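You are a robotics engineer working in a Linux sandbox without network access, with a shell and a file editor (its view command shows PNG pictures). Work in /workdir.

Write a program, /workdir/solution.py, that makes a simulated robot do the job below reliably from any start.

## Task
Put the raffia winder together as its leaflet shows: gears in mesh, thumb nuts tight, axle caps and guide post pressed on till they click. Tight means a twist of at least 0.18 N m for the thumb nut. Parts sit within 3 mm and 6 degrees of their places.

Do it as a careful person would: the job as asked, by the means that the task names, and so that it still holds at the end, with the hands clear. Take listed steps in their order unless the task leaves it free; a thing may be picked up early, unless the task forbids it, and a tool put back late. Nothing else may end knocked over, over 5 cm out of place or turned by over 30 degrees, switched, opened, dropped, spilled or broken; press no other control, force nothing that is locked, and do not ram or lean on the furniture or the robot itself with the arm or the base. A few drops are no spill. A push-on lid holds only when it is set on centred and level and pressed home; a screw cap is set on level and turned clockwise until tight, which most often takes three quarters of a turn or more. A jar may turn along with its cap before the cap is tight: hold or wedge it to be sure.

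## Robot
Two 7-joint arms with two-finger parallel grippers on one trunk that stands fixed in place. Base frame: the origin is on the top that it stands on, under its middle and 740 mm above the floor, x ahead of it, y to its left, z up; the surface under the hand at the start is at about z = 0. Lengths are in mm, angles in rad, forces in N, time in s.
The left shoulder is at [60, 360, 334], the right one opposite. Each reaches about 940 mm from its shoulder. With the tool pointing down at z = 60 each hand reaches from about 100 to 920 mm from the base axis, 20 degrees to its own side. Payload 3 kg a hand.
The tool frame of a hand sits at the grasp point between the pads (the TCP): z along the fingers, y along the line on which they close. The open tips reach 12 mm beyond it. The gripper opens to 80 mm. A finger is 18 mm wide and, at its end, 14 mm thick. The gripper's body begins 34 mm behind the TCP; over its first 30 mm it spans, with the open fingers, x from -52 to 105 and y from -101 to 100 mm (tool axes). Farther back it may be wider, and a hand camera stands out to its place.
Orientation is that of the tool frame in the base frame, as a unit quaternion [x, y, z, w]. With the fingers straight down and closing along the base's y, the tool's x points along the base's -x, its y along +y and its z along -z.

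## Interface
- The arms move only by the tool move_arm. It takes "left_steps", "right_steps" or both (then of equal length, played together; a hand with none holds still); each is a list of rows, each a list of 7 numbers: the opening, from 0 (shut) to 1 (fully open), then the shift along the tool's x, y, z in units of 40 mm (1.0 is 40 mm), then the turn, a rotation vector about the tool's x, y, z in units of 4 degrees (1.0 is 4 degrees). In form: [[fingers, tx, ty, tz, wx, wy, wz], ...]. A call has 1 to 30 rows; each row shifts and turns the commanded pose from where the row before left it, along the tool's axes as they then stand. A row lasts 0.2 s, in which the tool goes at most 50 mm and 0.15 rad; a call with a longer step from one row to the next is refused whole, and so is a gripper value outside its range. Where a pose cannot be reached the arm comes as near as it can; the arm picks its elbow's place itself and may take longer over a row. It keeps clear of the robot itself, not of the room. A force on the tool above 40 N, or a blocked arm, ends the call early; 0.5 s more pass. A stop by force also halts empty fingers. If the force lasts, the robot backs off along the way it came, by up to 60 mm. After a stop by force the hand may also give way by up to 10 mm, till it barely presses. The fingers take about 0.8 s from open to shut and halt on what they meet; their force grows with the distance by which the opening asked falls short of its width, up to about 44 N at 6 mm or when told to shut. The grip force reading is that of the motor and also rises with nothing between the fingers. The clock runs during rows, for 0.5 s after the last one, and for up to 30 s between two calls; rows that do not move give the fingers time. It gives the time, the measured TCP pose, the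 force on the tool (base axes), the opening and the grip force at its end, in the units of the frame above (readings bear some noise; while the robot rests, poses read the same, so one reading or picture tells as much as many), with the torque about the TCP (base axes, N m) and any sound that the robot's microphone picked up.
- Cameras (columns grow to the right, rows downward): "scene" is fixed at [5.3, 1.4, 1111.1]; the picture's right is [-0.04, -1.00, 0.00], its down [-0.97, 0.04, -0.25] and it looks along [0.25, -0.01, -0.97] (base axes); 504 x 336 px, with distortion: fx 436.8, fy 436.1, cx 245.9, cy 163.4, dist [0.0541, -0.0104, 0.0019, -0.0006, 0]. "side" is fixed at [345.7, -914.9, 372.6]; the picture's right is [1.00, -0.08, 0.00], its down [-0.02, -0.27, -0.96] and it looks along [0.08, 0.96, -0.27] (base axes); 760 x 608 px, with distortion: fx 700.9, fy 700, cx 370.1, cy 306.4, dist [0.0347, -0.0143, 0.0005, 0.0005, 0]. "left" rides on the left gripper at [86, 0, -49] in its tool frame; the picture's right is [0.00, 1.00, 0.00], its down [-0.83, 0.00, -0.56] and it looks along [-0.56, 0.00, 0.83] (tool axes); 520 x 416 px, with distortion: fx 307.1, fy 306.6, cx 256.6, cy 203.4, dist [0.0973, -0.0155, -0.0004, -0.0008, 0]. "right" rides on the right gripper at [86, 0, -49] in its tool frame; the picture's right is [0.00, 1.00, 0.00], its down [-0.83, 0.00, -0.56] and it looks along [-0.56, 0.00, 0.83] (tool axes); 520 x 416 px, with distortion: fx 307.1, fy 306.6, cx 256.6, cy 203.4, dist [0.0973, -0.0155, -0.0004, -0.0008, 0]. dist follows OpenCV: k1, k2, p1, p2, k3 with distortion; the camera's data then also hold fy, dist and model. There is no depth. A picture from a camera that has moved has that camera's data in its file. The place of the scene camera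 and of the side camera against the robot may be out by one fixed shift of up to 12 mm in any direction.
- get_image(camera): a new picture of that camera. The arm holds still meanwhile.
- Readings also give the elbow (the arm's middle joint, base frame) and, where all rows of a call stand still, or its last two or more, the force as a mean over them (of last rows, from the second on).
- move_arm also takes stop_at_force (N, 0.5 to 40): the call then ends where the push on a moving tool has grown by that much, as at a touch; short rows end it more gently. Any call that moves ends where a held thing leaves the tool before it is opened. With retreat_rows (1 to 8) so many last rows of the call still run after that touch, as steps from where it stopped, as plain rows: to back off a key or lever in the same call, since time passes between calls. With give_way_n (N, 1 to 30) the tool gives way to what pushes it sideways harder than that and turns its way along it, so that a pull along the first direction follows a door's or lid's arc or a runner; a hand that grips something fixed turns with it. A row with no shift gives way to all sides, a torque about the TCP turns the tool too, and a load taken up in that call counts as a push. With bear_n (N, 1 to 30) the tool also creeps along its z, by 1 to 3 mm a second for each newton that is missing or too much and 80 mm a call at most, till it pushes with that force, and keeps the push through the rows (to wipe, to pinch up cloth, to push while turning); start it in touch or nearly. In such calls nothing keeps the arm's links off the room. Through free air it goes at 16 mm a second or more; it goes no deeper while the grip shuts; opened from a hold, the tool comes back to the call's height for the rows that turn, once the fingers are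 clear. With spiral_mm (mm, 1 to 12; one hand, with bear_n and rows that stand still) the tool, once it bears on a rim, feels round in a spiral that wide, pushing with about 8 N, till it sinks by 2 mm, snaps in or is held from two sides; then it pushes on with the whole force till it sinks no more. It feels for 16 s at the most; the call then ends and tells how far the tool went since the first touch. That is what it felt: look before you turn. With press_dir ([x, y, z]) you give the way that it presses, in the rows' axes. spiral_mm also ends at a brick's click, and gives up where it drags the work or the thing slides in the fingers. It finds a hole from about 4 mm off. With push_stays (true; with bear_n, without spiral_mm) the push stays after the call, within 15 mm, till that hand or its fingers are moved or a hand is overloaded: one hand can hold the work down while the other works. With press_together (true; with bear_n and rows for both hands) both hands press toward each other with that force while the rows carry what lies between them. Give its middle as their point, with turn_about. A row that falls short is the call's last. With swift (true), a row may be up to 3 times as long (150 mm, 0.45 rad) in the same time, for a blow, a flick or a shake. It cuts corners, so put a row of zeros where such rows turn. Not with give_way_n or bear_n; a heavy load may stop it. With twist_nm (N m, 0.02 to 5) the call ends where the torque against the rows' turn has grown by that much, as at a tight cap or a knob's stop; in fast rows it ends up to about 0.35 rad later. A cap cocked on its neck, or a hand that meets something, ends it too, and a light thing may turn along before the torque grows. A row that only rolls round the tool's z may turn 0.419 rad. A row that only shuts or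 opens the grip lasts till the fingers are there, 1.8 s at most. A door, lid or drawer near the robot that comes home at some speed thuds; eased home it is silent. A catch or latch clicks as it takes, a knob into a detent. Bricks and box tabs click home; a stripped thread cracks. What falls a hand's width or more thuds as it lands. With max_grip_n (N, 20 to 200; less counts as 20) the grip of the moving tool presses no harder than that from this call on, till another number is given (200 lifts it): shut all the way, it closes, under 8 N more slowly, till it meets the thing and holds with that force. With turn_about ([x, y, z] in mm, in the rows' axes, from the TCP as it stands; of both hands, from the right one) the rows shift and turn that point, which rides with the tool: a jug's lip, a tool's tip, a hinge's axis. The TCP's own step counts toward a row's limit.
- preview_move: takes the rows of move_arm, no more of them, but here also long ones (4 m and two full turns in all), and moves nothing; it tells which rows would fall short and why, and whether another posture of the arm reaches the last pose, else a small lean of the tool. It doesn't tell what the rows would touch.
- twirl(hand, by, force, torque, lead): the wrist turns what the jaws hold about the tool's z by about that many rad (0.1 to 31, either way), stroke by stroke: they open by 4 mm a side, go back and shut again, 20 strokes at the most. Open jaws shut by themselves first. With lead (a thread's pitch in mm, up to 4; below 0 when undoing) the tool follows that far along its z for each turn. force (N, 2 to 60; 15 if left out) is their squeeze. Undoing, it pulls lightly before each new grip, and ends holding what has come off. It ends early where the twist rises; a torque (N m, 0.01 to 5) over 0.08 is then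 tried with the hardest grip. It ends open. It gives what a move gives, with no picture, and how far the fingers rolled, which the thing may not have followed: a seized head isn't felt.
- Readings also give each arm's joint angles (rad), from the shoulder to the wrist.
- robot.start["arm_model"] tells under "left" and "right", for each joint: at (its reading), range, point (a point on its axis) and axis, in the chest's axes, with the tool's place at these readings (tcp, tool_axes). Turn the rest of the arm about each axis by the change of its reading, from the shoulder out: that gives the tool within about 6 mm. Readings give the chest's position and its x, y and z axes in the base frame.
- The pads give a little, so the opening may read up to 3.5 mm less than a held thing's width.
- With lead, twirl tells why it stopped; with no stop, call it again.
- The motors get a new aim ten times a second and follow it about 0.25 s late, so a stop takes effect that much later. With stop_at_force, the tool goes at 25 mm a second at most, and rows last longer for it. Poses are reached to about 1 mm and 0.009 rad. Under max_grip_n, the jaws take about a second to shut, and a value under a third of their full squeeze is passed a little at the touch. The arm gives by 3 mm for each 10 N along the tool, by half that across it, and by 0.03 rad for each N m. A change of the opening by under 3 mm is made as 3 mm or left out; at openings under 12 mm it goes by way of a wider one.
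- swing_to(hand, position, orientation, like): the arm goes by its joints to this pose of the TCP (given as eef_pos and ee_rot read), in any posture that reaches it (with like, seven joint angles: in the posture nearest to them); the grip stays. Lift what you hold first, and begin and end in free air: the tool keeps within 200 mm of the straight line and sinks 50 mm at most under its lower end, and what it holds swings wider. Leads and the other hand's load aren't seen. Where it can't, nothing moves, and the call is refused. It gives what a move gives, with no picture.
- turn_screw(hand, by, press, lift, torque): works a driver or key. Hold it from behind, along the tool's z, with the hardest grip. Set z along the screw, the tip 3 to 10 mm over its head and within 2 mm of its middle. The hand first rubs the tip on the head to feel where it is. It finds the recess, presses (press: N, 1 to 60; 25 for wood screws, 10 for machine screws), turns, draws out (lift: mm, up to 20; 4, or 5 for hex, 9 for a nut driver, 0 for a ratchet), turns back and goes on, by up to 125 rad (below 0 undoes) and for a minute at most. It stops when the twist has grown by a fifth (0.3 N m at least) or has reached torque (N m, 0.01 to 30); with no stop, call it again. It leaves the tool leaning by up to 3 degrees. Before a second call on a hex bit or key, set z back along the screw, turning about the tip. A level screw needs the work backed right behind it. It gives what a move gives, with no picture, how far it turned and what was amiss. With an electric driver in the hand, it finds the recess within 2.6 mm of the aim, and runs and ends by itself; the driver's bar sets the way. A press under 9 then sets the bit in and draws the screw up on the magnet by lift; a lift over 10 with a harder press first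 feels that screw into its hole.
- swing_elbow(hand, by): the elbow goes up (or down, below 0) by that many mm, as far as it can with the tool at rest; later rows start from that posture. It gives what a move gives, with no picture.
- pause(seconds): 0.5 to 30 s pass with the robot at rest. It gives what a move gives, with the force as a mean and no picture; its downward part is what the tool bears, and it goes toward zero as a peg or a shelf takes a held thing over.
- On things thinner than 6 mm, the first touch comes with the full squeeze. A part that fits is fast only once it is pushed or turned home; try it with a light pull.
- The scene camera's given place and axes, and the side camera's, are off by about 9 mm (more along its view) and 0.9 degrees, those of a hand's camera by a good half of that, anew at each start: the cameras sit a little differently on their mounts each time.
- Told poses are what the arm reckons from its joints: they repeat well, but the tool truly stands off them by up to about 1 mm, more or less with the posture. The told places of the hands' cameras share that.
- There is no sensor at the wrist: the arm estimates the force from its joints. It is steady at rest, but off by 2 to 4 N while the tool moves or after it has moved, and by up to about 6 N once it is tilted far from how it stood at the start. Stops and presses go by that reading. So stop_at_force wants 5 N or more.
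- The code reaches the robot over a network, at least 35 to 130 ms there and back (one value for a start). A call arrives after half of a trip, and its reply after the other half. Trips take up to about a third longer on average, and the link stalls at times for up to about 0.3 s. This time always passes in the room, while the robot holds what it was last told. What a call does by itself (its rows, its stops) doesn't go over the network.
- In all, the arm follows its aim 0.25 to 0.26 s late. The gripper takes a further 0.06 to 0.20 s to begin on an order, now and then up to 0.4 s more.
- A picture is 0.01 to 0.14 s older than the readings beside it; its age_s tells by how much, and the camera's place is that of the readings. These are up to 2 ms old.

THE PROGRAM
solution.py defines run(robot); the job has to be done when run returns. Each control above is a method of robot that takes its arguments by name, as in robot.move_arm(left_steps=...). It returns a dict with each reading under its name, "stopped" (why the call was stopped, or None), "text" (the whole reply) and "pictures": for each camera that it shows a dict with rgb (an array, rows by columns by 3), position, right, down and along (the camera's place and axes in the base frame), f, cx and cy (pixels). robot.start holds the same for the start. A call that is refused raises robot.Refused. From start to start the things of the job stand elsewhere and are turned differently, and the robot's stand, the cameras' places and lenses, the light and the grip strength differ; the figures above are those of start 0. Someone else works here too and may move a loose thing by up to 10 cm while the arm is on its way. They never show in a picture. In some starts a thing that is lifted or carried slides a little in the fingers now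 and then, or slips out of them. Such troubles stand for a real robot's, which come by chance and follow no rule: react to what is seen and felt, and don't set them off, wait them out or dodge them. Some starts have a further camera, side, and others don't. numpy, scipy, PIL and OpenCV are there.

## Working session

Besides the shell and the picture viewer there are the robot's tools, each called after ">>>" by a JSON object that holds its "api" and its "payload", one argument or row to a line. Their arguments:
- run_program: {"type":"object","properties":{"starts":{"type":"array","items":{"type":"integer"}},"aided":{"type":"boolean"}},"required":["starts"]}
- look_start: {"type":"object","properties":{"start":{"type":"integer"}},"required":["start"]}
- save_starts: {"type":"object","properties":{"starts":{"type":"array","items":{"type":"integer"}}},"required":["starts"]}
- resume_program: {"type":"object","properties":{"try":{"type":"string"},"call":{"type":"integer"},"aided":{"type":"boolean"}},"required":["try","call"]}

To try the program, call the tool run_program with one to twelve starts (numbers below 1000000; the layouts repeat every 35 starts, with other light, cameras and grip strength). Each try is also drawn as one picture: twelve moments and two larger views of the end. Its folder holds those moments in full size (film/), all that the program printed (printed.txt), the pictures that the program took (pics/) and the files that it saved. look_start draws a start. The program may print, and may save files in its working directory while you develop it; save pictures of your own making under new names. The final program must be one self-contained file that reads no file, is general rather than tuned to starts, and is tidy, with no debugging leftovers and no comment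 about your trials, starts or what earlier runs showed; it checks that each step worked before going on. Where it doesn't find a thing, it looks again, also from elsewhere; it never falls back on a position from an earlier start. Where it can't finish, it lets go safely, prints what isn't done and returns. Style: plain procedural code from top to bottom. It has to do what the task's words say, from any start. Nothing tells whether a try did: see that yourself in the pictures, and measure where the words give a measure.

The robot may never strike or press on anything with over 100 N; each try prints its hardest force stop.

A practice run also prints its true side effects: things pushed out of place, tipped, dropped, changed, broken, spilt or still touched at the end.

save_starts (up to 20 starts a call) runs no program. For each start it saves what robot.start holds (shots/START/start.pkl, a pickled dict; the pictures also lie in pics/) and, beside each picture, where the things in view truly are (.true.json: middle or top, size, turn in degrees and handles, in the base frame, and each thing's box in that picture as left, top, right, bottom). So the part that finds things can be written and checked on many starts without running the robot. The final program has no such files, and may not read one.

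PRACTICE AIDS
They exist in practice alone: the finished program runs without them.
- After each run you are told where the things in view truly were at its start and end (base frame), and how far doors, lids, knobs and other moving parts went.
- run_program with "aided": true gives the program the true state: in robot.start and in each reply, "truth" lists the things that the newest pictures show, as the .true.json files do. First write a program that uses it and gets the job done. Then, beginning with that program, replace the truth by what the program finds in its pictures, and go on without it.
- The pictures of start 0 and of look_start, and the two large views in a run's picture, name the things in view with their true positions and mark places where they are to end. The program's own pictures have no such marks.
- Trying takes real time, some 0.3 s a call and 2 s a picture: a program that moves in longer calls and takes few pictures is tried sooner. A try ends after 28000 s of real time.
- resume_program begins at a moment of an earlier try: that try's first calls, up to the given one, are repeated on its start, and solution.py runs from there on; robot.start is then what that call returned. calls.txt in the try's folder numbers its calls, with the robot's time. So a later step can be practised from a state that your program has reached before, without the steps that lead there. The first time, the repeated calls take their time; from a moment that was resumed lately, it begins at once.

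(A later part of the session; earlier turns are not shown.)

```bash
cd /workdir && cat src/a_head.py
```

```text
"""Puts the raffia winder together in the order of its leaflet.

The base is found in the scene picture, and each hand camera is calibrated on it. The hand cameras
then find the loose parts by their outlines and colours. Every part is looked at again before it is
gripped, in the fingers before it is fitted, and in its place afterwards.

Lengths are in mm and angles in degrees. A pose is a pair of a position and a rotation matrix. The
kit's frame lies on the table under the middle of the base, x toward the leaflet, y along the base.
"""
import contextlib
import functools
import itertools

import cv2
import numpy as np
from scipy.spatial.distance import cdist
from scipy.spatial.transform import Rotation

# ---------------------------------------------------------------------------------------- the kit

WOODEN_PIN, POST_HOLE, NEAR_STUD, TALL_AXLE, SHORT_AXLE, MEDIUM_AXLE, FAR_STUD = 148, 98, 52, -2, -41, -95, -158
PINS = {WOODEN_PIN: (5.4, 78), NEAR_STUD: (2.9, 63), TALL_AXLE: (4, 138), SHORT_AXLE: (4, 45),
        MEDIUM_AXLE: (4, 83), FAR_STUD: (2.9, 63)}  # place along the base: radius, top
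GUARD_REST, POST_STAND, WALL = (115, 0, 12), (100, 190, 0), (390, 0, 0)
TABLE = 400, 590  # half depth and half width of the kit's part of the table
GUARD_CLEAR = 97  # the guard's x at which the hand has room between the base and a leaflet that stands close
HOMES = {'guard': GUARD_REST, 'post': POST_STAND}
ROUND_THE_BASE = [(170, 340, 0), (-150, 370, 0), (-130, 130, 0), (-130, -130, 0), (-150, -370, 0), (170, -340, 0)]

# rounds: (x, y, bottom, top, radius); blocks: (bottom, top, half length, half width);
# rings: (x, y, z, radius), edges that hide nothing; sideways: rings that show only when the part lies;
# sockets: (z, half side), the mouths of a square hole;
# teeth: their number; period: the smallest turn after which the thing looks the same;
# hold: (width, height of the fingertips) for the grip; lies: the tilts at which it may rest after a fall.
SHAPES = {
    'base': dict(blocks=[(0, 18, 42, 185)], rounds=[(0, y, 18, top - 3, r) for y, (r, top) in PINS.items()],
                 rings=[(0, POST_HOLE, 18, 5)] + [(x, y, 18.3, 3.5) for x in (-32, 32) for y in (-176, 176)]),
    'wall': dict(blocks=[(0, 700, 1, 1000)]),
    'border': dict(blocks=[(0, 40, TABLE[0], 20)]),
    'stand': dict(blocks=[(0, 16, 20, 20)]),
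    'rest': dict(blocks=[(0, 12, 26, 5)]),
    'tie': dict(blocks=[(0, 4, 5, 75)]),
    'mast': dict(rounds=[(0, 0, 0, 85, 50)] + [(-0.2 * z, 0, 104 + z, 144 + z, 20) for z in range(0, 480, 40)],
                 blocks=[(84, 104, 76, 28)]),
    'pedestal': dict(rounds=[(0, 0, 0, 140, 72), (0, 0, 140, 640, 62), (-50, 0, 0, 90, 90)]),
    'guard': dict(blocks=[(0, 5, 22, 120)], period=360, hold=(44, 1),
                  rings=[(0, 105, 5, 3.2), (0, 51, 5, 11.5), (0, -42, 5, 11.5), (0, -105, 5, 3.2)]),
    'post': dict(rounds=[(0, 0, 18, 72, 7.9), (0, 0, 73, 76.3, 10.7), (0, 0, 90.5, 93.5, 11), (0, 0, 3, 18, 4.3)],
                 hold=(22, 76), lies=(87.2,)),
    'large gear': dict(teeth=20, rounds=[(0, 0, 9.4, 24.4, 10.3)], blocks=[(24.4, 37.8, 7.05, 7.05)],
                       rings=[(0, 0, 39.7, 4.1), (0, 0, 0, 4.2)], period=90, hold=(20.6, 14), lies=(90, 131, 180)),
    'middle gear': dict(teeth=16, rounds=[(0, 0, 9.4, 16.8, 10.4)], rings=[(0, 0, 16.8, 4.2), (0, 0, 0, 4.2)],
                        period=22.5, hold=(20.6, 10.9), lies=(90, 180)),
    'small gear': dict(teeth=10, rounds=[(0, 0, 9.4, 24.4, 10.3)], blocks=[(24.4, 37.8, 7.05, 7.05)],
                       rings=[(0, 0, 39.7, 4.1), (0, 0, 0, 4.2)], period=180, hold=(20.6, 14), lies=(109,)),
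    'wheel': dict(rounds=[(0, 0, 0, 9.8, 35.9), (27.1, 0, 9.8, 38, 6.7)], sockets=[(0, 7.23), (9.8, 7.23)],
                  period=360, hold=(72, 2), lies=(90, -151)),
    'flange': dict(rounds=[(0, 0, 0, 4, 27.9), (0, 0, 4, 15.9, 10.8)], rings=[(0, 0, z, 4.35) for z in (0, 15.9)],
                   hold=(21.6, 6), lies=(90, 180)),
    'spool': dict(rounds=[(0, 0, 3.5, 46.3, 25.5)], rings=[(0, 0, 49.2, 22), (0, 0, 49.8, 7), (0, 0, 0, 7)],
                  sideways=[(0, 0, 0.6, 22)], hold=(51, 30), lies=(90,)),
    'reel': dict(rounds=[(0, 0, 0, 4.6, 28), (0, 0, 4.6, 50.2, 14)], rings=[(0, 0, 52.5, 12.2), (0, 0, 52.5, 4.3)],
                 hold=(28, 44), lies=(107, 180)),
    'core': dict(rounds=[(0, 0, 0, 47.5, 17.75)], rings=[(0, 0, z, 14.4) for z in (0, 47.5)], hold=(36, 38),
                 lies=(90,)),
    'pillar': dict(rounds=[(0, 0, 0, 27.9, 8.9)], rings=[(0, 0, z, 3.35) for z in (0, 27.9)], hold=(18, 12),
                   lies=(90,)),
    'cap': dict(rounds=[(0, 0, 0, 15.7, 9.1)], rings=[(0, 0, 0, 4)], sideways=[(0, 0, 12, 9.1), (0, 0, 19, 4.5)],
                hold=(18.2, 2.5), lies=(90, 150, 180)),
    'bush': dict(rounds=[(0, 0, 0, 9.3, 9.3)], rings=[(0, 0, z, 4.25) for z in (0, 9.3)], hold=(18.6, 1.7),
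                 lies=(90,)),
    'nut': dict(rounds=[(0, 0, 4, 13.6, 12.6), (0, 0, 0, 4, 6.8)], rings=[(0, 0, z, 3.1) for z in (0, 13.6)],
                hold=(25.5, 2), lies=(90, 180)),
}
LOOSE = {'large gear': 1, 'middle gear': 1, 'small gear': 1, 'wheel': 1, 'flange': 1, 'spool': 1, 'reel': 1,
         'core': 1, 'pillar': 2, 'cap': 2, 'bush': 3, 'nut': 2}
# Hue and least saturation against the table's colour; the grey parts have limits of lightness instead.
HUES = {'large gear': (-2, 0.3), 'cap': (-2, 0.3), 'flange': (-45, 0.3), 'post': (-50, 0.3), 'core': (-63, 0.08),
        'bush': (-78, 0.3), 'middle gear': (-85, 0.3), 'spool': (-119, 0.3), 'wheel': (-145, 0.3),
        'small gear': (122, 0.3)}
GREYS = {'pillar': (-3, -0.2), 'nut': (-0.7, 3), 'reel': (-0.6, 3)}
SOFT, PRESSED, EITHER_WAY_UP = ('core', 'spool'), ('cap', 'post'), ('bush', 'pillar', 'core', 'spool')
# The greatest lean from which a part that is let go falls back on its foot.
STEADY = {'large gear': 70, 'middle gear': 75, 'small gear': 45, 'wheel': 70, 'flange': 77, 'spool': 36, 'reel': 50,
          'core': 32, 'pillar': 28, 'cap': 40, 'bush': 55, 'nut': 60, 'guard': 10, 'post': 0}
DISCS, HUBS = ('large gear', 'middle gear', 'wheel', 'flange'), ('large gear', 'small gear', 'reel')
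SLABS = ('base', 'guard', 'stand', 'rest', 'tie')
FLAT_TOPS = {'base': 18, 'guard': 5, 'large gear': 9.4, 'wheel': 9.8}
POST_HEAD = 83
POST_HOLDS = (POST_HEAD, 11), (57, 7.9), (29, 7.9)  # where the fallen post can be held, and its radius there
# Points (along, aside) on and round the post's shaft, and on and round its head, with their colour and sign.
POST_MARKS = [(0, 1, [(5, 2), (13, 2), *itertools.product((22, 34, 46, 58, 68), (2, 6))]),
              (0, -1, [(5, 7), (13, 7), *itertools.product((22, 34, 46, 58, 68), [10])]),
              (1, 1, [(75, 2), (75, 8), (83, 3), (88, 3), (91, 2), (91, 8)]),
              (1, -1, [(69, 5), (75, 14), (83, 11), (91, 14), (99, 3), (99, 8)])]
TIGHT = 0.24  # N m, the twist that a thumb nut is given
DOUBTFUL, SURE = 0.4, 0.5  # scores of a sighting
CELL = 1.25  # of a map of the table
LEAFLET_SLOPE = np.array([0.48, 0, 0.877])

# -------------------------------------------------------------------------------------- the robot

HANDS = ('left', 'right')
SIDE = {'left': 1, 'right': -1}
SHOULDER = {hand: np.array([60, 360.0 * SIDE[hand], 334]) for hand in HANDS}
CAMERA_PLACE, CAMERA_LOOK = np.array([86, 0, -49.0]), np.array([-0.56, 0, 0.83])
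SPANS = 215, 705  # least and greatest distance of the wrist from the shoulder
FOREARM_RADII = 68, 68, 68, 68, 68, 88  # from the flange to the elbow
WRIST_MIDDLE, WRIST_RANGE = -45, 150  # the left tool's yaw from its bearing; the right one is mirrored
UP = np.array([0, 0, 1.0])
TIPS = 12.3
PALM_ROOM = 28  # how far a pin may stand up between the fingers, from the TCP
ALL_TILTS = (-28, -15, 0, 12, 25, 35, 45, 53)
END_TILTS = (0, -20, -28, 25, 45, 55, 62, 70, 78)  # for leaving a fallen part
ONLY_SLID = 12  # a part that lies farther off the fingers' middle is not lifted
GOOD_PLAN, POOR_PLAN = 6, 20  # costs

# Boxes in the tool frame, (x from, x to, y from, y to, front end in z); all reach back to the wrist.
# The fingers' y counts from the pad's face.
FINGER_BOXES = np.array([[-9, 9, 0, 15, TIPS], [-10, 10, 8, 17, -3], [-10, 10, 8, 20, -6], [-11, 11, 8, 25, -11],
                         [-11, 11, 8, 30, -18]])
# The ends of the edges that a finger shows to the hand's camera.
FINGER_EDGES = [((8.3, 1.5, 10), (8.5, 13.3, 10.1)), ((8.8, 9.3, 9), (8.9, 9.3, -4.5)),
                ((8.8, 14.3, 7.5), (8.8, 14.3, -4.5)), ((7.5, 7.9, -5.9), (-7.5, 7.9, -5.9)),
                ((-8.7, 1, -5.4), (-8.7, 7.5, -5.5)), ((-8.7, 0, 0.5), (-8.7, 0, -4.5))]
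BODY_BOXES = np.array([[-21, 21, -94, 94, -34], [-21, 21, -102, 102, -44], [-53, -21, -17, 17, -45],
                       [21, 40, -6, 6, -83], [40, 56, -6, 6, -77], [56, 72, -6, 6, -70], [72, 108, -15, 15, -44],
                       [-26, 26, -102, 102, -90], [-45, 45, -45, 45, -100], [-70, 70, -70, 70, -125]], float)

state = {}


class Trouble(Exception):
    """A step cannot be finished."""


class Slip(Trouble):
    """A part has left the fingers."""


# --------------------------------------------------------------------------------------- geometry

def unit(v):
    return v / np.maximum(np.linalg.norm(v, axis=-1, keepdims=True), 1e-9)


def wrap(angle, period=360):
    return (angle + period / 2) % period - period / 2


def turn(x=0, y=0, z=0):
    """The rotation matrix of a rotation vector."""
    return cv2.Rodrigues(np.radians([x, y, z]).astype(float))[0]


def turn_vector(rotation):
    return np.degrees(Rotation.from_matrix(rotation).as_rotvec())


def yaw_of(rotation):
    return np.degrees(np.arctan2(rotation[1, 0] - rotation[0, 1], rotation[0, 0] + rotation[1, 1]))


def heading_of(way):
    return np.degrees(np.arctan2(way[1], way[0]))


def placed(pose, points):
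    return np.asarray(points, float) @ pose[1].T + pose[0]


def local(pose, points):
    return (np.asarray(points, float) - pose[0]) @ pose[1]


def compose(outer, inner):
    return placed(outer, inner[0]), outer[1] @ inner[1]


def inverse(pose):
    return -pose[0] @ pose[1], pose[1].T


def upright(position, yaw=0):
    return np.array(position, float), turn(z=yaw)


def shifted(pose, shift):
    return pose[0] + shift, pose[1]


def mesh(*axes):
    """All combinations of the values along the axes, one to a row."""
    return np.stack(np.meshgrid(*axes, indexing='ij'), -1).reshape(-1, len(axes)).astype(float)


def ring(x, y, z, radius, count=28):
    """Points on a level circle, and the directions of the circle there."""
    angles = (np.arange(count) + 0.5) * 2 * np.pi / count
    out = np.stack([np.cos(angles), np.sin(angles), 0 * angles], 1)
    return [x, y, z] + radius * out, np.cross(UP, out)


def line(start, end, count):
    start, end = np.array(start, float), np.array(end, float)
    share = (np.arange(count)[:, None] + 0.5) / count
    return start + share * (end - start), np.tile(unit(end - start), (count, 1))


def rectangle(z, half_x, half_y):
    corners = [(half_x, half_y, z), (-half_x, half_y, z), (-half_x, -half_y, z), (half_x, -half_y, z)]
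    counts = [int(4 + half / 5) for half in (half_x, half_y, half_x, half_y)]
    return [line(corners[i], corners[(i + 1) % 4], counts[i]) for i in range(4)]


def join(pieces):
    return np.vstack([piece[0] for piece in pieces]), np.vstack([piece[1] for piece in pieces])


def tooth_outline(teeth, z):
    pitch = 1.5 * teeth
    flank = [(pitch - 3.6, 2.3), (pitch, 2.2), (pitch + 2.7, 0.96)]
    tooth = [(r, -half / r) for r, half in flank] + [(r, half / r) for r, half in flank[::-1]]
    corners = np.array([[r * np.cos(a + k * 2 * np.pi / teeth), r * np.sin(a + k * 2 * np.pi / teeth), z]
                        for k in range(teeth) for r, a in tooth])
    following = np.roll(corners, -1, 0)
    return (corners + following) / 2, unit(following - corners)


def solids(kind, teeth_by=2.7):
    """The cylinders of a thing; a gear's disc reaches that far beyond its pitch circle."""
    shape = SHAPES[kind]
    disc = [(0, 0, 0, 9.4, 1.5 * shape['teeth'] + teeth_by)] if 'teeth' in shape else []
    return disc + shape.get('rounds', [])


@functools.cache
def radius_of(kind):
    return max([np.hypot(x, y) + r for x, y, _, _, r in solids(kind)]
               + [np.hypot(*block[2:]) for block in SHAPES[kind].get('blocks', [])])


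@functools.cache
def height_of(kind):
    shape = SHAPES[kind]
    return max([solid[3] for solid in solids(kind)] + [block[1] for block in shape.get('blocks', [])]
               + [mark[2] for mark in shape.get('rings', []) + shape.get('sideways', [])])


def middle_of(kind, pose):
    return placed(pose, [0, 0, height_of(kind) / 2])


def heart_of(kind):
    """The middle of what a part shows most of, in its own frame."""
    return UP * (6 if kind in DISCS else height_of(kind) / 2)


def half_length(kind, pose):
    """The way from a part's middle to its end."""
    return pose[1][:, 1] * SHAPES[kind]['blocks'][0][3] if kind == 'guard' else pose[1][:, 2] * height_of(kind) / 2


def bottom_of(kind, pose):
    """The height of a part's lowest point."""
    shape, up = SHAPES[kind], pose[1][2]
    circles = [(x, y, z, r) for x, y, *span, r in solids(kind) for z in span] + shape.get('rings', [])
    ends = [up @ [x, y, z] - r * np.hypot(*up[:2]) for x, y, z, r in circles + shape.get('sideways', [])]
    ends += [up[2] * z - np.abs(up[:2]) @ block[2:] for block in shape.get('blocks', []) for z in block[:2]]
    return pose[0][2] + min(0, *ends)


def lean_of(kind, pose):
    """By how much a part would have to be turned to stand the right way up."""
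    rise = abs(pose[1][2, 2]) if kind in EITHER_WAY_UP else pose[1][2, 2]
    return np.degrees(np.arccos(np.clip(rise, -1, 1)))


def resting(kind, place, axes):
    """The pose of a part that is turned so and lies on a level surface, its middle over the place."""
    pose = place - axes[:, 2] * height_of(kind) / 2, axes
    return shifted(pose, UP * (place[2] - bottom_of(kind, pose)))


def at_rest(kind, pose):
    """The pose in which a part comes to rest once it is let go just over the table."""
    lean, place = lean_of(kind, pose), middle_of(kind, pose) * [1, 1, 0]
    if lean < STEADY[kind]:
        return upright(place, yaw_of(pose[1]))
    tilt = min(np.abs(SHAPES[kind]['lies']), key=lambda tilt: abs(tilt - lean))
    return resting(kind, place, turn(z=heading_of(pose[1][:, 2])) @ turn(y=tilt))


def beside(kind, pose, points):
    """How far the points lie beside a thing, seen from above."""
    if kind in SLABS:
        beyond = np.abs(local(pose, points)[..., :2]) - SHAPES[kind]['blocks'][0][2:]
        return np.linalg.norm(np.maximum(beyond, 0), axis=-1)
    reach = np.hypot(radius_of(kind), np.hypot(*pose[1][2, :2]) * height_of(kind) / 2)
    return np.maximum(np.linalg.norm((points - middle_of(kind, pose))[..., :2], axis=-1) - reach, 0)


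def behind_box(points, eye, low, high):
    """Which points a box hides from the eye."""
    ray = eye - points
    ray[np.abs(ray) < 1e-9] = 1e-9
    a, b = (low - points) / ray, (high - points) / ray
    return np.maximum(np.minimum(a, b).max(1), 0) < np.minimum(np.maximum(a, b).min(1), 1)


def behind_shape(kind, points, eye, grow=-0.3):
    """Which points a thing hides from the eye, all in the thing's own frame."""
    hidden = np.zeros(len(points), bool)
    ray = eye - points
    rise = np.where(np.abs(ray[:, 2]) < 1e-9, 1e-9, ray[:, 2])
    for x, y, bottom, top, radius in solids(kind, 2.7 if grow > 0 else -3.6):
        a, b = (bottom - grow - points[:, 2]) / rise, (top - 0.3 - points[:, 2]) / rise
        enter, leave = np.maximum(np.minimum(a, b), 0), np.minimum(np.maximum(a, b), 1)
        out = points[:, :2] - [x, y]
        nearest = np.clip(-(out * ray[:, :2]).sum(1) / ((ray[:, :2] ** 2).sum(1) + 1e-9), enter, leave)
        hidden |= (enter < leave) & (np.hypot(*(out + nearest[:, None] * ray[:, :2]).T) < radius + grow)
    for bottom, top, half_x, half_y in SHAPES[kind].get('blocks', []):
        hidden |= behind_box(points, eye, np.array([-half_x, -half_y, bottom]) - grow,
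                             np.array([half_x + grow, half_y + grow, top - 0.3]))
    return hidden


def stripes(kind, eye):
    """Points on the round sides that face the eye. The shading there runs along the axis."""
    _, _, bottom, top, radius = solids(kind)[0]
    angles = np.arctan2(eye[1], eye[0]) + np.linspace(-0.9, 0.9, 9)
    feet = radius * np.stack([np.cos(angles), np.sin(angles), 0 * angles], 1)
    return join([line(foot + (bottom + 1.5) * UP, foot + (top - 1.5) * UP, 3) for foot in feet])


def outline(kind, eye, lying=False):
    """Points and directions of the edges that a thing shows to the eye, in its own frame."""
    if kind == 'leaflet':
        rows = [line(s * LEAFLET_SLOPE + [0, -200, 3], s * LEAFLET_SLOPE + [0, 200, 3], 30) for s in (0, 98, 186, 303)]
        columns = [line([0, y, 3], 270 * LEAFLET_SLOPE + [0, y, 3], 20) for y in (-207.5, -40, 119, 207.5)]
        return join(rows + columns)
    shape = SHAPES[kind]
    pieces = [ring(*mark, 16) for mark in shape.get('rings', []) + shape.get('sideways', []) * lying]
    for x, y, bottom, top, radius in shape.get('rounds', []):
        if kind != 'base':
            pieces += [ring(x, y, bottom, radius), ring(x, y, top, radius)]
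        toward = eye[:2] - [x, y]
        spread = np.arccos(min(radius / max(np.linalg.norm(toward), 1e-9), 1))
        for angle in np.arctan2(toward[1], toward[0]) + np.array([-spread, spread]):
            foot = [x + radius * np.cos(angle), y + radius * np.sin(angle)]
            pieces.append(line([*foot, bottom], [*foot, top], int(min(1 + (top - bottom) / 3, 10))))
    for bottom, top, half_x, half_y in shape.get('blocks', []):
        pieces += rectangle(top, half_x, half_y)
    for z, half in shape.get('sockets', []):
        pieces += rectangle(z, half, half)
    if 'teeth' in shape:
        for z, facing in ((9.4, eye[2] > 9.4), (0, eye[2] < 0)):
            points, directions = tooth_outline(shape['teeth'], z)
            shown = facing | ((np.cross(directions, UP) * unit((eye - points) * [1, 1, 0])).sum(1) > 0.6)
            pieces.append((points[shown], directions[shown]))
    points, directions = join(pieces)
    end_on = np.abs((directions * unit(eye - points))[:, :2].sum(1)) > 0.85
    shown = ~behind_shape(kind, points, eye) & ~end_on
    return points[shown], directions[shown]
```

```bash
cd /workdir && cat src/d_motion.py src/e_map.py
```

```text
# ------------------------------------------------------------------------------- room for the arm

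def other_hand(hand):
    return HANDS[1 - HANDS.index(hand)]


def tool_axes(yaw, tilt=0, roll=0):
    """The fingers point down; a positive tilt lifts the camera, and a roll lifts one finger."""
    return turn(z=yaw) @ turn(x=roll) @ turn(y=tilt) * [-1, 1, -1]


def to_polar(hand, tool):
    """Bearing and distance from the shoulder, height, and the tool's yaw from that bearing, tilt and roll."""
    out = tool[0] - SHOULDER[hand]
    bearing = heading_of(out)
    yaw, roll, tilt = Rotation.from_matrix(tool[1] * [-1, 1, -1]).as_euler('ZXY', degrees=True)
    middle = WRIST_MIDDLE * SIDE[hand]
    return np.array([bearing, np.hypot(*out[:2]), tool[0][2], wrap(yaw - bearing - middle) + middle, tilt, roll])


def from_polar(hand, polar):
    bearing, distance, height, yaw, tilt, roll = polar
    return SHOULDER[hand] * [1, 1, 0] + turn(z=bearing) @ [distance, 0, height], tool_axes(bearing + yaw, tilt, roll)


def forearm(hand, tool):
    """Points from the wrist to the raised elbow, and the wrist's distance from the shoulder."""
    flange = placed(tool, [0, 0, -207])
    wrist = flange + 88 * tool[1] @ unit(local((flange, tool[1]), SHOULDER[hand]) * [1, 1, 0])
    span, along = np.linalg.norm(wrist - SHOULDER[hand]), unit(wrist - SHOULDER[hand])
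    foot = (327 ** 2 - 393 ** 2 + span ** 2) / (2 * span)
    elbow = SHOULDER[hand] + foot * along + np.sqrt(max(327 ** 2 - foot ** 2, 0)) * unit(UP - along * along[2])
    return np.vstack([flange, wrist + np.outer([0, 0.2, 0.4, 0.7, 1], elbow - wrist)]), span


def exertion(hand, tool):
    """How much a pose takes of the arm's reach outward and inward, and of the forearm's turn; 1 is all."""
    points, span = forearm(hand, tool)
    arm = turn(z=heading_of(points[1] - SHOULDER[hand]))
    (out, _, up), (ahead, aside, down) = (points[1] - points[-1]) @ arm, tool[1][:, 2] @ arm
    bend = np.arctan2(-down, ahead) - np.arctan2(-up, out) - 0.1
    return np.array([span / SPANS[1], SPANS[0] / span, np.arctan2(abs(aside), np.sin(min(bend, 1.5))) / 1.15])


def strain(hand, tool):
    """How awkward a pose is for the arm; infinite where it is out of reach."""
    yaw = to_polar(hand, tool)[3]
    hand_line = placed(tool, [[0, 0, 0], [0, 0, -207]])
    crowding = 235 / np.linalg.norm((hand_line - SHOULDER[other_hand(hand)])[:, :2], axis=1).min()
    hunch = 224 / np.linalg.norm((placed(tool, [0, 0, -125]) - SHOULDER[hand])[:2])
    limits = np.array([abs(yaw - WRIST_MIDDLE * SIDE[hand]) / WRIST_RANGE, crowding, hunch, *exertion(hand, tool)])
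    return (yaw / 250) ** 2 + limits ** [8, 8, 40, 8, 16, 2] @ [1, 1, 4, 2, 3, 2] if limits.max() < 1 else np.inf


@functools.cache
def surface(kind):
    """Points spread over a thing, in its own frame."""
    if kind == 'wall':
        return mesh([0], range(-1000, 1001, 40), range(20, 701, 40))
    if kind == 'leaflet':
        front = np.outer(np.linspace(0, 306, 30), LEAFLET_SLOPE)
        profile = np.vstack([front, line(front[-1], [215, 0, 0], 10)[0]])
        return (profile[:, None] + mesh([0], np.linspace(-209, 209, 31), [2])).reshape(-1, 3)
    points = []
    for x, y, bottom, top, radius in solids(kind):
        step = max(8, radius / 2.5)
        points += [ring(x, y, z, radius, int(8 + radius / 2))[0] for z in np.arange(top, bottom, -1.5 * step)]
        points += [ring(x, y, top, r, int(4 + r / 2))[0] for r in np.arange(radius - step, 0, -step)]
    points += [ring(*mark, 8)[0] for mark in SHAPES[kind].get('rings', [])]
    points += [[[0, y, top]] for y, (_, top) in PINS.items() if kind == 'base']
    for _, top, half_x, half_y in SHAPES[kind].get('blocks', []):
        points.append(mesh(*[np.linspace(-half, half, int(2 + half / 5)) for half in (half_x, half_y)], [top]))
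    return np.vstack(points)


def cloud_of(things):
    """The points of all the things, and the number of the thing that each belongs to."""
    clouds = [placed(thing['pose'], surface(thing['kind'])) for thing in things]
    return np.vstack(clouds), np.repeat(np.arange(len(clouds)), [len(cloud) for cloud in clouds])


def box_gaps(points, boxes):
    """How far each point lies from the nearest of the boxes."""
    x, y, z = points.T[..., None]
    beyond = np.array([np.maximum(boxes[:, 0] - x, x - boxes[:, 1]), np.maximum(boxes[:, 2] - y, y - boxes[:, 3]),
                       np.maximum(z - boxes[:, 4], -200 - z)])
    return np.sqrt((np.maximum(beyond, 0) ** 2).sum(0).min(1))


def hand_boxes(opening):
    """The room that the hand takes up at an opening, or while it goes from one opening to another."""
    fingers = FINGER_BOXES + np.array([0, 0, np.min(opening), np.max(opening), 0]) / 2
    return np.vstack([BODY_BOXES, fingers, fingers[:, [0, 1, 3, 2, 4]] * [1, 1, -1, -1, 1]])


def lowest_corner(tool, boxes):
    return placed(tool, np.stack([boxes[:, [i, j, 4]] for i in (0, 1) for j in (2, 3)]))[..., 2].min()


def gaps(hand, tool, opening, cloud, below=1, load=None):
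    """How far the arm and its load stay from each thing, and last from the table.

    Whatever lies more than `below` under the fingertips and the load doesn't count.
    """
    (points, owners), boxes = cloud, hand_boxes(opening)
    carried = load and compose(tool, load['grip'])
    bottom = bottom_of(load['kind'], carried) if load else np.inf
    lowest = min(lowest_corner(tool, boxes), bottom)
    near = (points[:, 2] > lowest - below) & (np.abs(points - placed(tool, [0, 0, -90])).max(1) < 190)
    found = box_gaps(local(tool, points[near]), boxes)
    if load:
        under = np.maximum(bottom - points[near, 2], 0)
        found = np.minimum(found, np.hypot(beside(load['kind'], carried, points[near]), under))
    result = np.full(owners[-1] + 2, 99.0)
    np.minimum.at(result, owners[near], found)
    high = (points[:, 2] > 110) & (np.abs(points[:, :2] - SHOULDER[hand][:2]).max(1) > 80)
    np.minimum.at(result, owners[high], (cdist(points[high], forearm(hand, tool)[0]) - FOREARM_RADII).min(1))
    result[-1] = lowest_corner(tool, BODY_BOXES)
    return result


def pose_cost(hand, tool, opening, cloud):
    """How awkward and how cramped a pose is; infinite where it won't do."""
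    cost = strain(hand, tool)
    if cost == np.inf:
        return cost
    room = gaps(hand, tool, opening, cloud)
    return cost + (30 / room ** 2).sum() if room.min() > 0.5 else np.inf


def leg_between(hand, first, last):
    """Closely spaced poses on an arc round the shoulder."""
    bearing, outward, rise, yaw, tilt, roll = last - first
    length = np.linalg.norm([np.radians(bearing) * max(first[1], last[1]), outward, rise])
    count = int(np.ceil(max(length / 23, np.linalg.norm([bearing + yaw, tilt, roll]) / 4) - 0.02))
    return [from_polar(hand, first + (last - first) * (i + 1) / count) for i in range(count)]


def route(hand, start, goal, lean, height, near):
    """The legs of a way up to a height, across, perhaps nearer to the shoulder, and down.

    The way up and down leans with the tool and toward the shoulder by the two shares of lean.
    On the nearest way across, which passes the mast, the tool hangs straight.
    """
    ends = []
    for end in (start, goal):
        way = (1 - lean[0]) * UP - lean[0] * end[1][:, 2] + lean[1] * unit((SHOULDER[hand] - end[0]) * [1, 1, 0])
        ends.append(to_polar(hand, shifted(end, way * (height - end[0][2]) / way[2])))
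    detour = [np.array([end[0], near, height, *end[3:] * (near > 300)]) for end in ends if near]
    corners = [to_polar(hand, start), ends[0], *detour, ends[1], to_polar(hand, goal)]
    return [leg_between(hand, a, b) for a, b in zip(corners, corners[1:])]


def routes(hand, start, goal, opening, cloud, load):
    """Clear ways from one pose to another: the lowest one for each lean, with ever less room round them."""
    hanging = start[0][2] - bottom_of(load['kind'], compose(start, load['grip'])) if load else 0
    floor = 65 + max(TIPS + 5, hanging)
    heights = sorted({max(height, floor, start[0][2], goal[0][2]) for height in (0, 130, 170, 210, 260, 320, 400)})
    for margin, lean in itertools.product((15, 4, 2), ((0, 0), (0.7, 0), (0, 0.5), (0, -0.5))):
        for height, near in itertools.product(heights, (None, 430, 340, 280, 260)):
            legs = route(hand, start, goal, lean, height, near)
            checks = [(pose, margin if 0 < i < len(legs) - 1 else 2) for i, leg in enumerate(legs) for pose in leg]
            if all((exertion(hand, pose) < [1.01, 1.03, 1.1]).all() for pose, _ in checks) and all(
                    gaps(hand, pose, opening, cloud, room, load).min() > room for pose, room in checks):
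                yield [pose for leg in legs for pose in leg[::-2][::-1] + leg[-1:]] + [goal]
                break


# ----------------------------------------------------------------------------------------- moving

def call(control, **arguments):
    """Calls one of the robot's controls and keeps the readings."""
    reply = getattr(state['robot'], control)(**arguments)
    state['reading'] = {**state['reading'], **reply}
    state['clicked'] |= any(sound in str(reply.get('heard')) for sound in ('snap', 'click'))
    return reply


def tool_pose(hand):
    reading = state['reading']
    return np.array(reading[hand + '_eef_pos'], float), Rotation.from_quat(reading[hand + '_ee_rot']).as_matrix()


def grip_width(hand):
    return state['reading'][hand + '_grip_width']


def all_things(*without):
    return [thing for thing in state['fixed'] + state['fitted'] + state['loose']
            if not any(thing is other for other in without)]


def rows_along(hand, poses, step):
    """The rows that lead from the tool's pose through the poses, at most `step` long each."""
    rows, start = [], tool_pose(hand)
    for end in poses:
        shift, spin = end[0] - start[0], turn_vector(start[1].T @ end[1])
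        count = int(max(np.linalg.norm(shift), np.linalg.norm(spin) / 0.175) / step) + 1
        for i in range(count):
            axes = start[1] @ turn(*spin * i / count)
            rows.append([state['opening'][hand] / 80, *(shift @ axes / count / 40), *(spin / count / 4)])
        start = end
    return np.array(rows).tolist()


def move(hand, poses, step=48, rest=0, **options):
    """Moves the tool through the poses and rests for some rows; gives the last reply."""
    rows = rows_along(hand, poses, step) + [[state['opening'][hand] / 80, 0, 0, 0, 0, 0, 0]] * rest
    for first in range(0, len(rows), 30):
        reply = call('move_arm', **{hand + '_steps': rows[first:first + 30]}, **options)
        if reply['stopped']:
            break
    load = state['load'][hand]
    if load and (grip_width(hand) < load['width'] / 2 or 'left the tool' in str(reply['stopped'])):
        state['load'][hand] = None
        note_fall(load['kind'], tool_pose(hand)[0])
        print(f'The {load["kind"]} has slipped from the fingers.')
        raise Slip(f'the {load["kind"]} has fallen')
    return reply


def note_fall(kind, place):
    """Notes that a part lies near a place in an unknown attitude, and is to be looked for next."""
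    state['last seen'][kind] = place * [1, 1, 0]
    state['fallen'].add(kind)
    state['to find'].add(kind)


def set_opening(hand, opening, **options):
    state['opening'][hand] = opening
    move(hand, [], rest=1, **options)


def follow(hand, poses):
    """Moves along a way; tells whether nothing stopped the arm. The elbow lags in a wide swing and is raised anew."""
    swing = to_polar(hand, poses[-1])[0] - to_polar(hand, tool_pose(hand))[0]
    piece = 6 if abs(swing) > 55 else len(poses)
    for first in range(0, len(poses), piece):
        stopped = move(hand, poses[first:first + piece], rest=1)['stopped']
        if np.linalg.norm(forearm(hand, tool_pose(hand))[0][-1] - state['reading'][hand + '_elbow']) > 80:
            call('swing_elbow', hand=hand, by=300)
        if stopped:
            return False
    return True


def travel(hand, goal, opening=None):
    """Takes the tool to a pose in free air by a clear way, or after a touch by a higher one; tells if it got there."""
    openings = grip_width(hand), grip_width(hand) if opening is None else opening
    ways = routes(hand, tool_pose(hand), goal, openings, cloud_of(all_things()), state['load'][hand])
    for poses in itertools.islice(ways, 6):
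        outline_rows = rows_along(hand, poses[::-1 - len(poses) // 26][::-1], 1000)
        if 'every row is in reach' in call('preview_move', **{hand + '_steps': outline_rows})['text']:
            state['opening'][hand] = state['opening'][hand] if opening is None else opening
            state['parked'][hand] = False
            if not follow(hand, poses):
                state['touches'] += 1
                if state['touches'] > 2:
                    raise Trouble(f'the {hand} arm keeps being stopped on its way')
                move(hand, [shifted(tool_pose(hand), 60 * UP)], step=5, stop_at_force=15)
                return travel(hand, goal, opening)
            return np.linalg.norm(tool_pose(hand)[0] - goal[0]) < 5
    return False


def settle(hand, goal):
    """Takes out what is left between the tool's pose and the goal."""
    for _ in range(2):
        position, axes = tool_pose(hand)
        if np.linalg.norm((goal[0] - position)[:2]) > 0.8 or np.linalg.norm(turn_vector(axes.T @ goal[1])) > 0.4:
            move(hand, [goal], step=15, rest=1)


def park(hand, busy=None):
    """Takes an arm well clear of the work and of the place where the other one is to be busy."""
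    def clear(tool):
        return busy is None or np.linalg.norm((tool[0] - busy)[:2]) > 270

    if state['parked'][hand] and clear(tool_pose(hand)):
        return
    goals = [from_polar(hand, [SIDE[hand] * bearing, distance, height, 0, 0, 0])
             for bearing in (55, 35, 15, -5, -25, -135) for distance, height in ((400, 330), (340, 420), (270, 330))]
    for goal in sorted(goals, key=clear, reverse=True):
        if gaps(hand, goal, 80, cloud_of(all_things())).min() > 45 and travel(hand, goal):
            state['parked'][hand] = True
            return
    raise Trouble(f'the {hand} arm finds no way out')


def look(hand):
    """A new view from a hand's camera."""
    view = make_view(call('get_image', camera=hand)['pictures'][hand], opening=grip_width(hand))
    view.update(hand=hand, tool=compose(view['told'], inverse(state['mount'][hand])))
    return corrected(view, state['fix'][hand])


def viewpoint(target, distance, yaw, tilt=0):
    """The tool pose from which the hand's camera has the target in the middle of its picture."""
    axes = tool_axes(yaw, tilt)
    return target - axes @ (CAMERA_PLACE + distance * CAMERA_LOOK), axes


def look_from(hand, poses):
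    """A view from the first of the poses that the hand gets to, or None."""
    cloud = cloud_of(all_things())
    for pose in poses:
        if strain(hand, pose) < np.inf and gaps(hand, pose, 80, cloud, 15).min() > 15:
            park(other_hand(hand), pose[0])
            if travel(hand, pose):
                if state['opening'][hand] < 80:
                    set_opening(hand, 80)
                return look(hand)
    return None


# ------------------------------------------------------------------------ keeping track of things

def loose(kind):
    """The loose parts of a kind that are known, the surest first and no more than there can be."""
    fitted = sum(part['kind'] == kind for part in state['fitted'])
    parts = sorted((part for part in state['loose'] if part['kind'] == kind), key=lambda part: -part['score'])
    return parts[:LOOSE.get(kind, 1) - fitted]


def missing(kind):
    held = [load for load in state['load'].values() if load]
    return LOOSE.get(kind, 1) - len(loose(kind)) - sum(part['kind'] == kind for part in state['fitted'] + held)


def forget(part):
    for name in ('loose', 'fitted'):
        state[name] = [other for other in state[name] if other is not part]
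    state['last seen'][part['kind']] = part['pose'][0] * [1, 1, 0]


def dismiss(part):
    """Takes a doubtful part that cannot be gripped for something else; tells whether it was doubtful."""
    doubtful = part['kind'] in LOOSE and part['score'] < SURE + 0.1
    if doubtful:
        forget(part)
        state['fixed'].append(part)
    return doubtful


def on_free_table(place, margin=0):
    """Whether a place lies so far inside the kit's part of the table, and clear of the base, guard and holders."""
    slabs = [thing for thing in all_things() if thing['kind'] in SLABS]
    return (np.abs(local(state['kit']['right'], place)[:2]) + margin < TABLE).all() and all(
        beside(thing['kind'], thing['pose'], place) > 2 for thing in slabs)


def can_lie(kind, pose):
    return bottom_of(kind, pose) > 3 or on_free_table(middle_of(kind, pose))


def take_in(view):
    """Brings the list of loose parts up to date with a view."""
    eye = view['camera'][0]
    for part in [part for part in state['loose'] if part['kind'] in LOOSE]:
        others = all_things(part)
        if edges_in(view, part['kind'], part['pose'], others)[2] > 0.8:
            pose, score = examine(view, part['kind'], part['pose'], others)
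            nearer = np.linalg.norm(eye - pose[0]) < max(230, np.linalg.norm(part['eye'] - pose[0]))
            still_there = part['score'] > SURE and np.linalg.norm(pose[0] - part['pose'][0]) < 2
            if nearer and score * (still_there or can_lie(part['kind'], pose)) < DOUBTFUL - 0.15 * still_there:
                forget(part)
            elif nearer or score > part['score']:
                part.update(pose=pose, score=max(score, part['score'] * still_there), eye=eye)
    parts = [part for part in state['loose'] if part['kind'] in LOOSE]
    for thing in sightings(view, [kind for kind in LOOSE if loose(kind) or missing(kind)], all_things(*parts)):
        if can_lie(thing['kind'], thing['pose']) and not any(
                part['kind'] == thing['kind'] and explained(thing, part) for part in parts):
            parts.append(thing)
    state['loose'] = [part for part in state['loose'] if part['kind'] not in LOOSE] + without_rivals(parts)
    state['loose'] = [part for part in state['loose']
                      if part['score'] > SURE + 0.1 or any(part is other for other in loose(part['kind']))]


def view_of(target, distance, side=0, tilts=(28, 42, 12, 55)):
    """A view of a place on the table, by whichever hand gets there, if possible turned to a side by that angle."""
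    for hand in sorted(HANDS, key=lambda hand: np.linalg.norm(target - SHOULDER[hand])):
        bearing = to_polar(hand, upright(target))[0]
        yaws = sorted((0, -40, 40, -80, 80), key=lambda yaw: abs(yaw - side))
        view = look_from(hand, [viewpoint(target, distance, bearing + yaw, tilt) for yaw in yaws for tilt in tilts])
        if view:
            return view
    return None


def search_long(kind):
    """Looks from three sides at once for the guard or the post, round where it was last seen."""
    best, find = (None, DOUBTFUL), find_post if kind == 'post' else find_guard
    for place in state['last seen'][kind] + mesh([0, -130], [0, -150, 150], [0]) @ state['kit']['right'][1].T:
        views = [view_of(place, 300)] + [view_of(place, 260, side, (0, 12, 28)) for side in (-80, 80)]
        views = [view for view in views if view]
        if len(views) > 1:
            best = max(best, find(views, place, all_things()), key=lambda found: found[1])
        if best[1] > SURE - 0.05:
            break
    if best[0]:
        state['loose'].append(dict(kind=kind, pose=best[0], score=1))


def search_for(kinds):
    """Looks closely at doubtful parts, round where missing ones were last seen, and then all over the table."""
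    def doubtful():
        return [part for kind in kinds for part in loose(kind) if part['score'] < SURE]

    if kinds[0] in HOMES:
        search_long(kinds[0])
        return
    last = [state['last seen'][kind] for kind in kinds if kind in state['last seen']]
    grid = np.vstack([mesh([-260, -30], [-420, -210, 0, 210, 420], [0]), mesh([190], [-400, 400], [0])])
    grid = sorted(placed(state['kit']['right'], grid), key=lambda at: np.linalg.norm(at - last[0]) if last else at[1])
    looks = [(place, 240, side) for place in last for side in (0, -70, 70)]
    looks += [(place, distance, side) for distance, side in ((300, 0), (240, 70), (240, -70)) for place in grid]
    while True:
        part = next((part for part in doubtful() if part.get('looks', 0) < 2), None)
        if part:
            view = view_of(part['pose'][0], 190, 70 * part.get('looks', 0))
            part['looks'] = part.get('looks', 0) + 1
        elif looks and (doubtful() or any(missing(kind) for kind in kinds)):
            view = view_of(*looks.pop(0))
        else:
            return
        if view:
            take_in(view)


def set_kit(kit, leaflet):
    state['kit'] = dict.fromkeys(HANDS, kit)
    state['fixed'] = fixtures(kit, leaflet)
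    state['loose'] = [dict(kind=kind, pose=compose(kit, upright(place)), score=1) for kind, place in HOMES.items()]


def survey():
    """Finds the base and the leaflet, calibrates the hand cameras and lists the loose parts."""
    kit, _ = find_base([make_view(state['robot'].start['pictures']['scene'])], [380, 0], 400, range(-88, 90, 4))
    set_kit(kit, compose(kit, upright([150, 0, 0])))
    for hand in HANDS:
        if local(kit, tool_pose(hand)[0])[0] > WALL[0] - 110:
            move(hand, [shifted(tool_pose(hand), -80 * kit[1][:, 0])])
    views = [view for view in (view_of(place, 390) for place in placed(kit, ROUND_THE_BASE)) if view]
    kit, match = find_base(views, kit[0], 60, yaw_of(kit[1]) + np.arange(-6, 7))
    if match < 0.4:
        raise Trouble('the base is not to be seen')
    set_kit(kit, find_leaflet(views, kit))
    kits = {}
    for hand in HANDS[::-1]:
        state['fix'][hand], kits[hand], close = calibrate_hand(hand, kit)
        views += close
    views = [corrected(view, state['fix'][view['hand']]) for view in views]
    set_kit(kits['right'], find_leaflet(views, kits['right']))
    state['kit'] = kits
    for view in views:
        take_in(view)
    search_for(list(LOOSE))


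def calibrate_hand(hand, kit):
    """Looks at the base from several sides; gives the camera's fix, the kit's pose and the views."""
    views = []
    for yaw, along in ((-90, 0), (-45, -40), (0, -110), (0, 110), (45, 40), (90, 0)):
        poses = [viewpoint(placed(kit, [0, y, 30]), distance, yaw_of(kit[1]) + yaw, tilt)
                 for y in (along, along + 70 * SIDE[hand], along - 70 * SIDE[hand])
                 for distance, tilt in ((235, 0), (260, 12))]
        views.append(look_from(hand, poses))
    views, best = [view for view in views if view], (None, None, 0)
    for shift in [None, *mesh((0, -5, 5), (0, -5, 5), (22, 8, -8, -22))]:
        if len(views) >= 3 and best[2] < 0.52:
            best = max(best, calibrate(views, kit, shift), key=lambda found: found[2])
    if best[2] < 0.4:
        raise Trouble(f'the {hand} camera does not make out the base')
    return *best[:2], views
```

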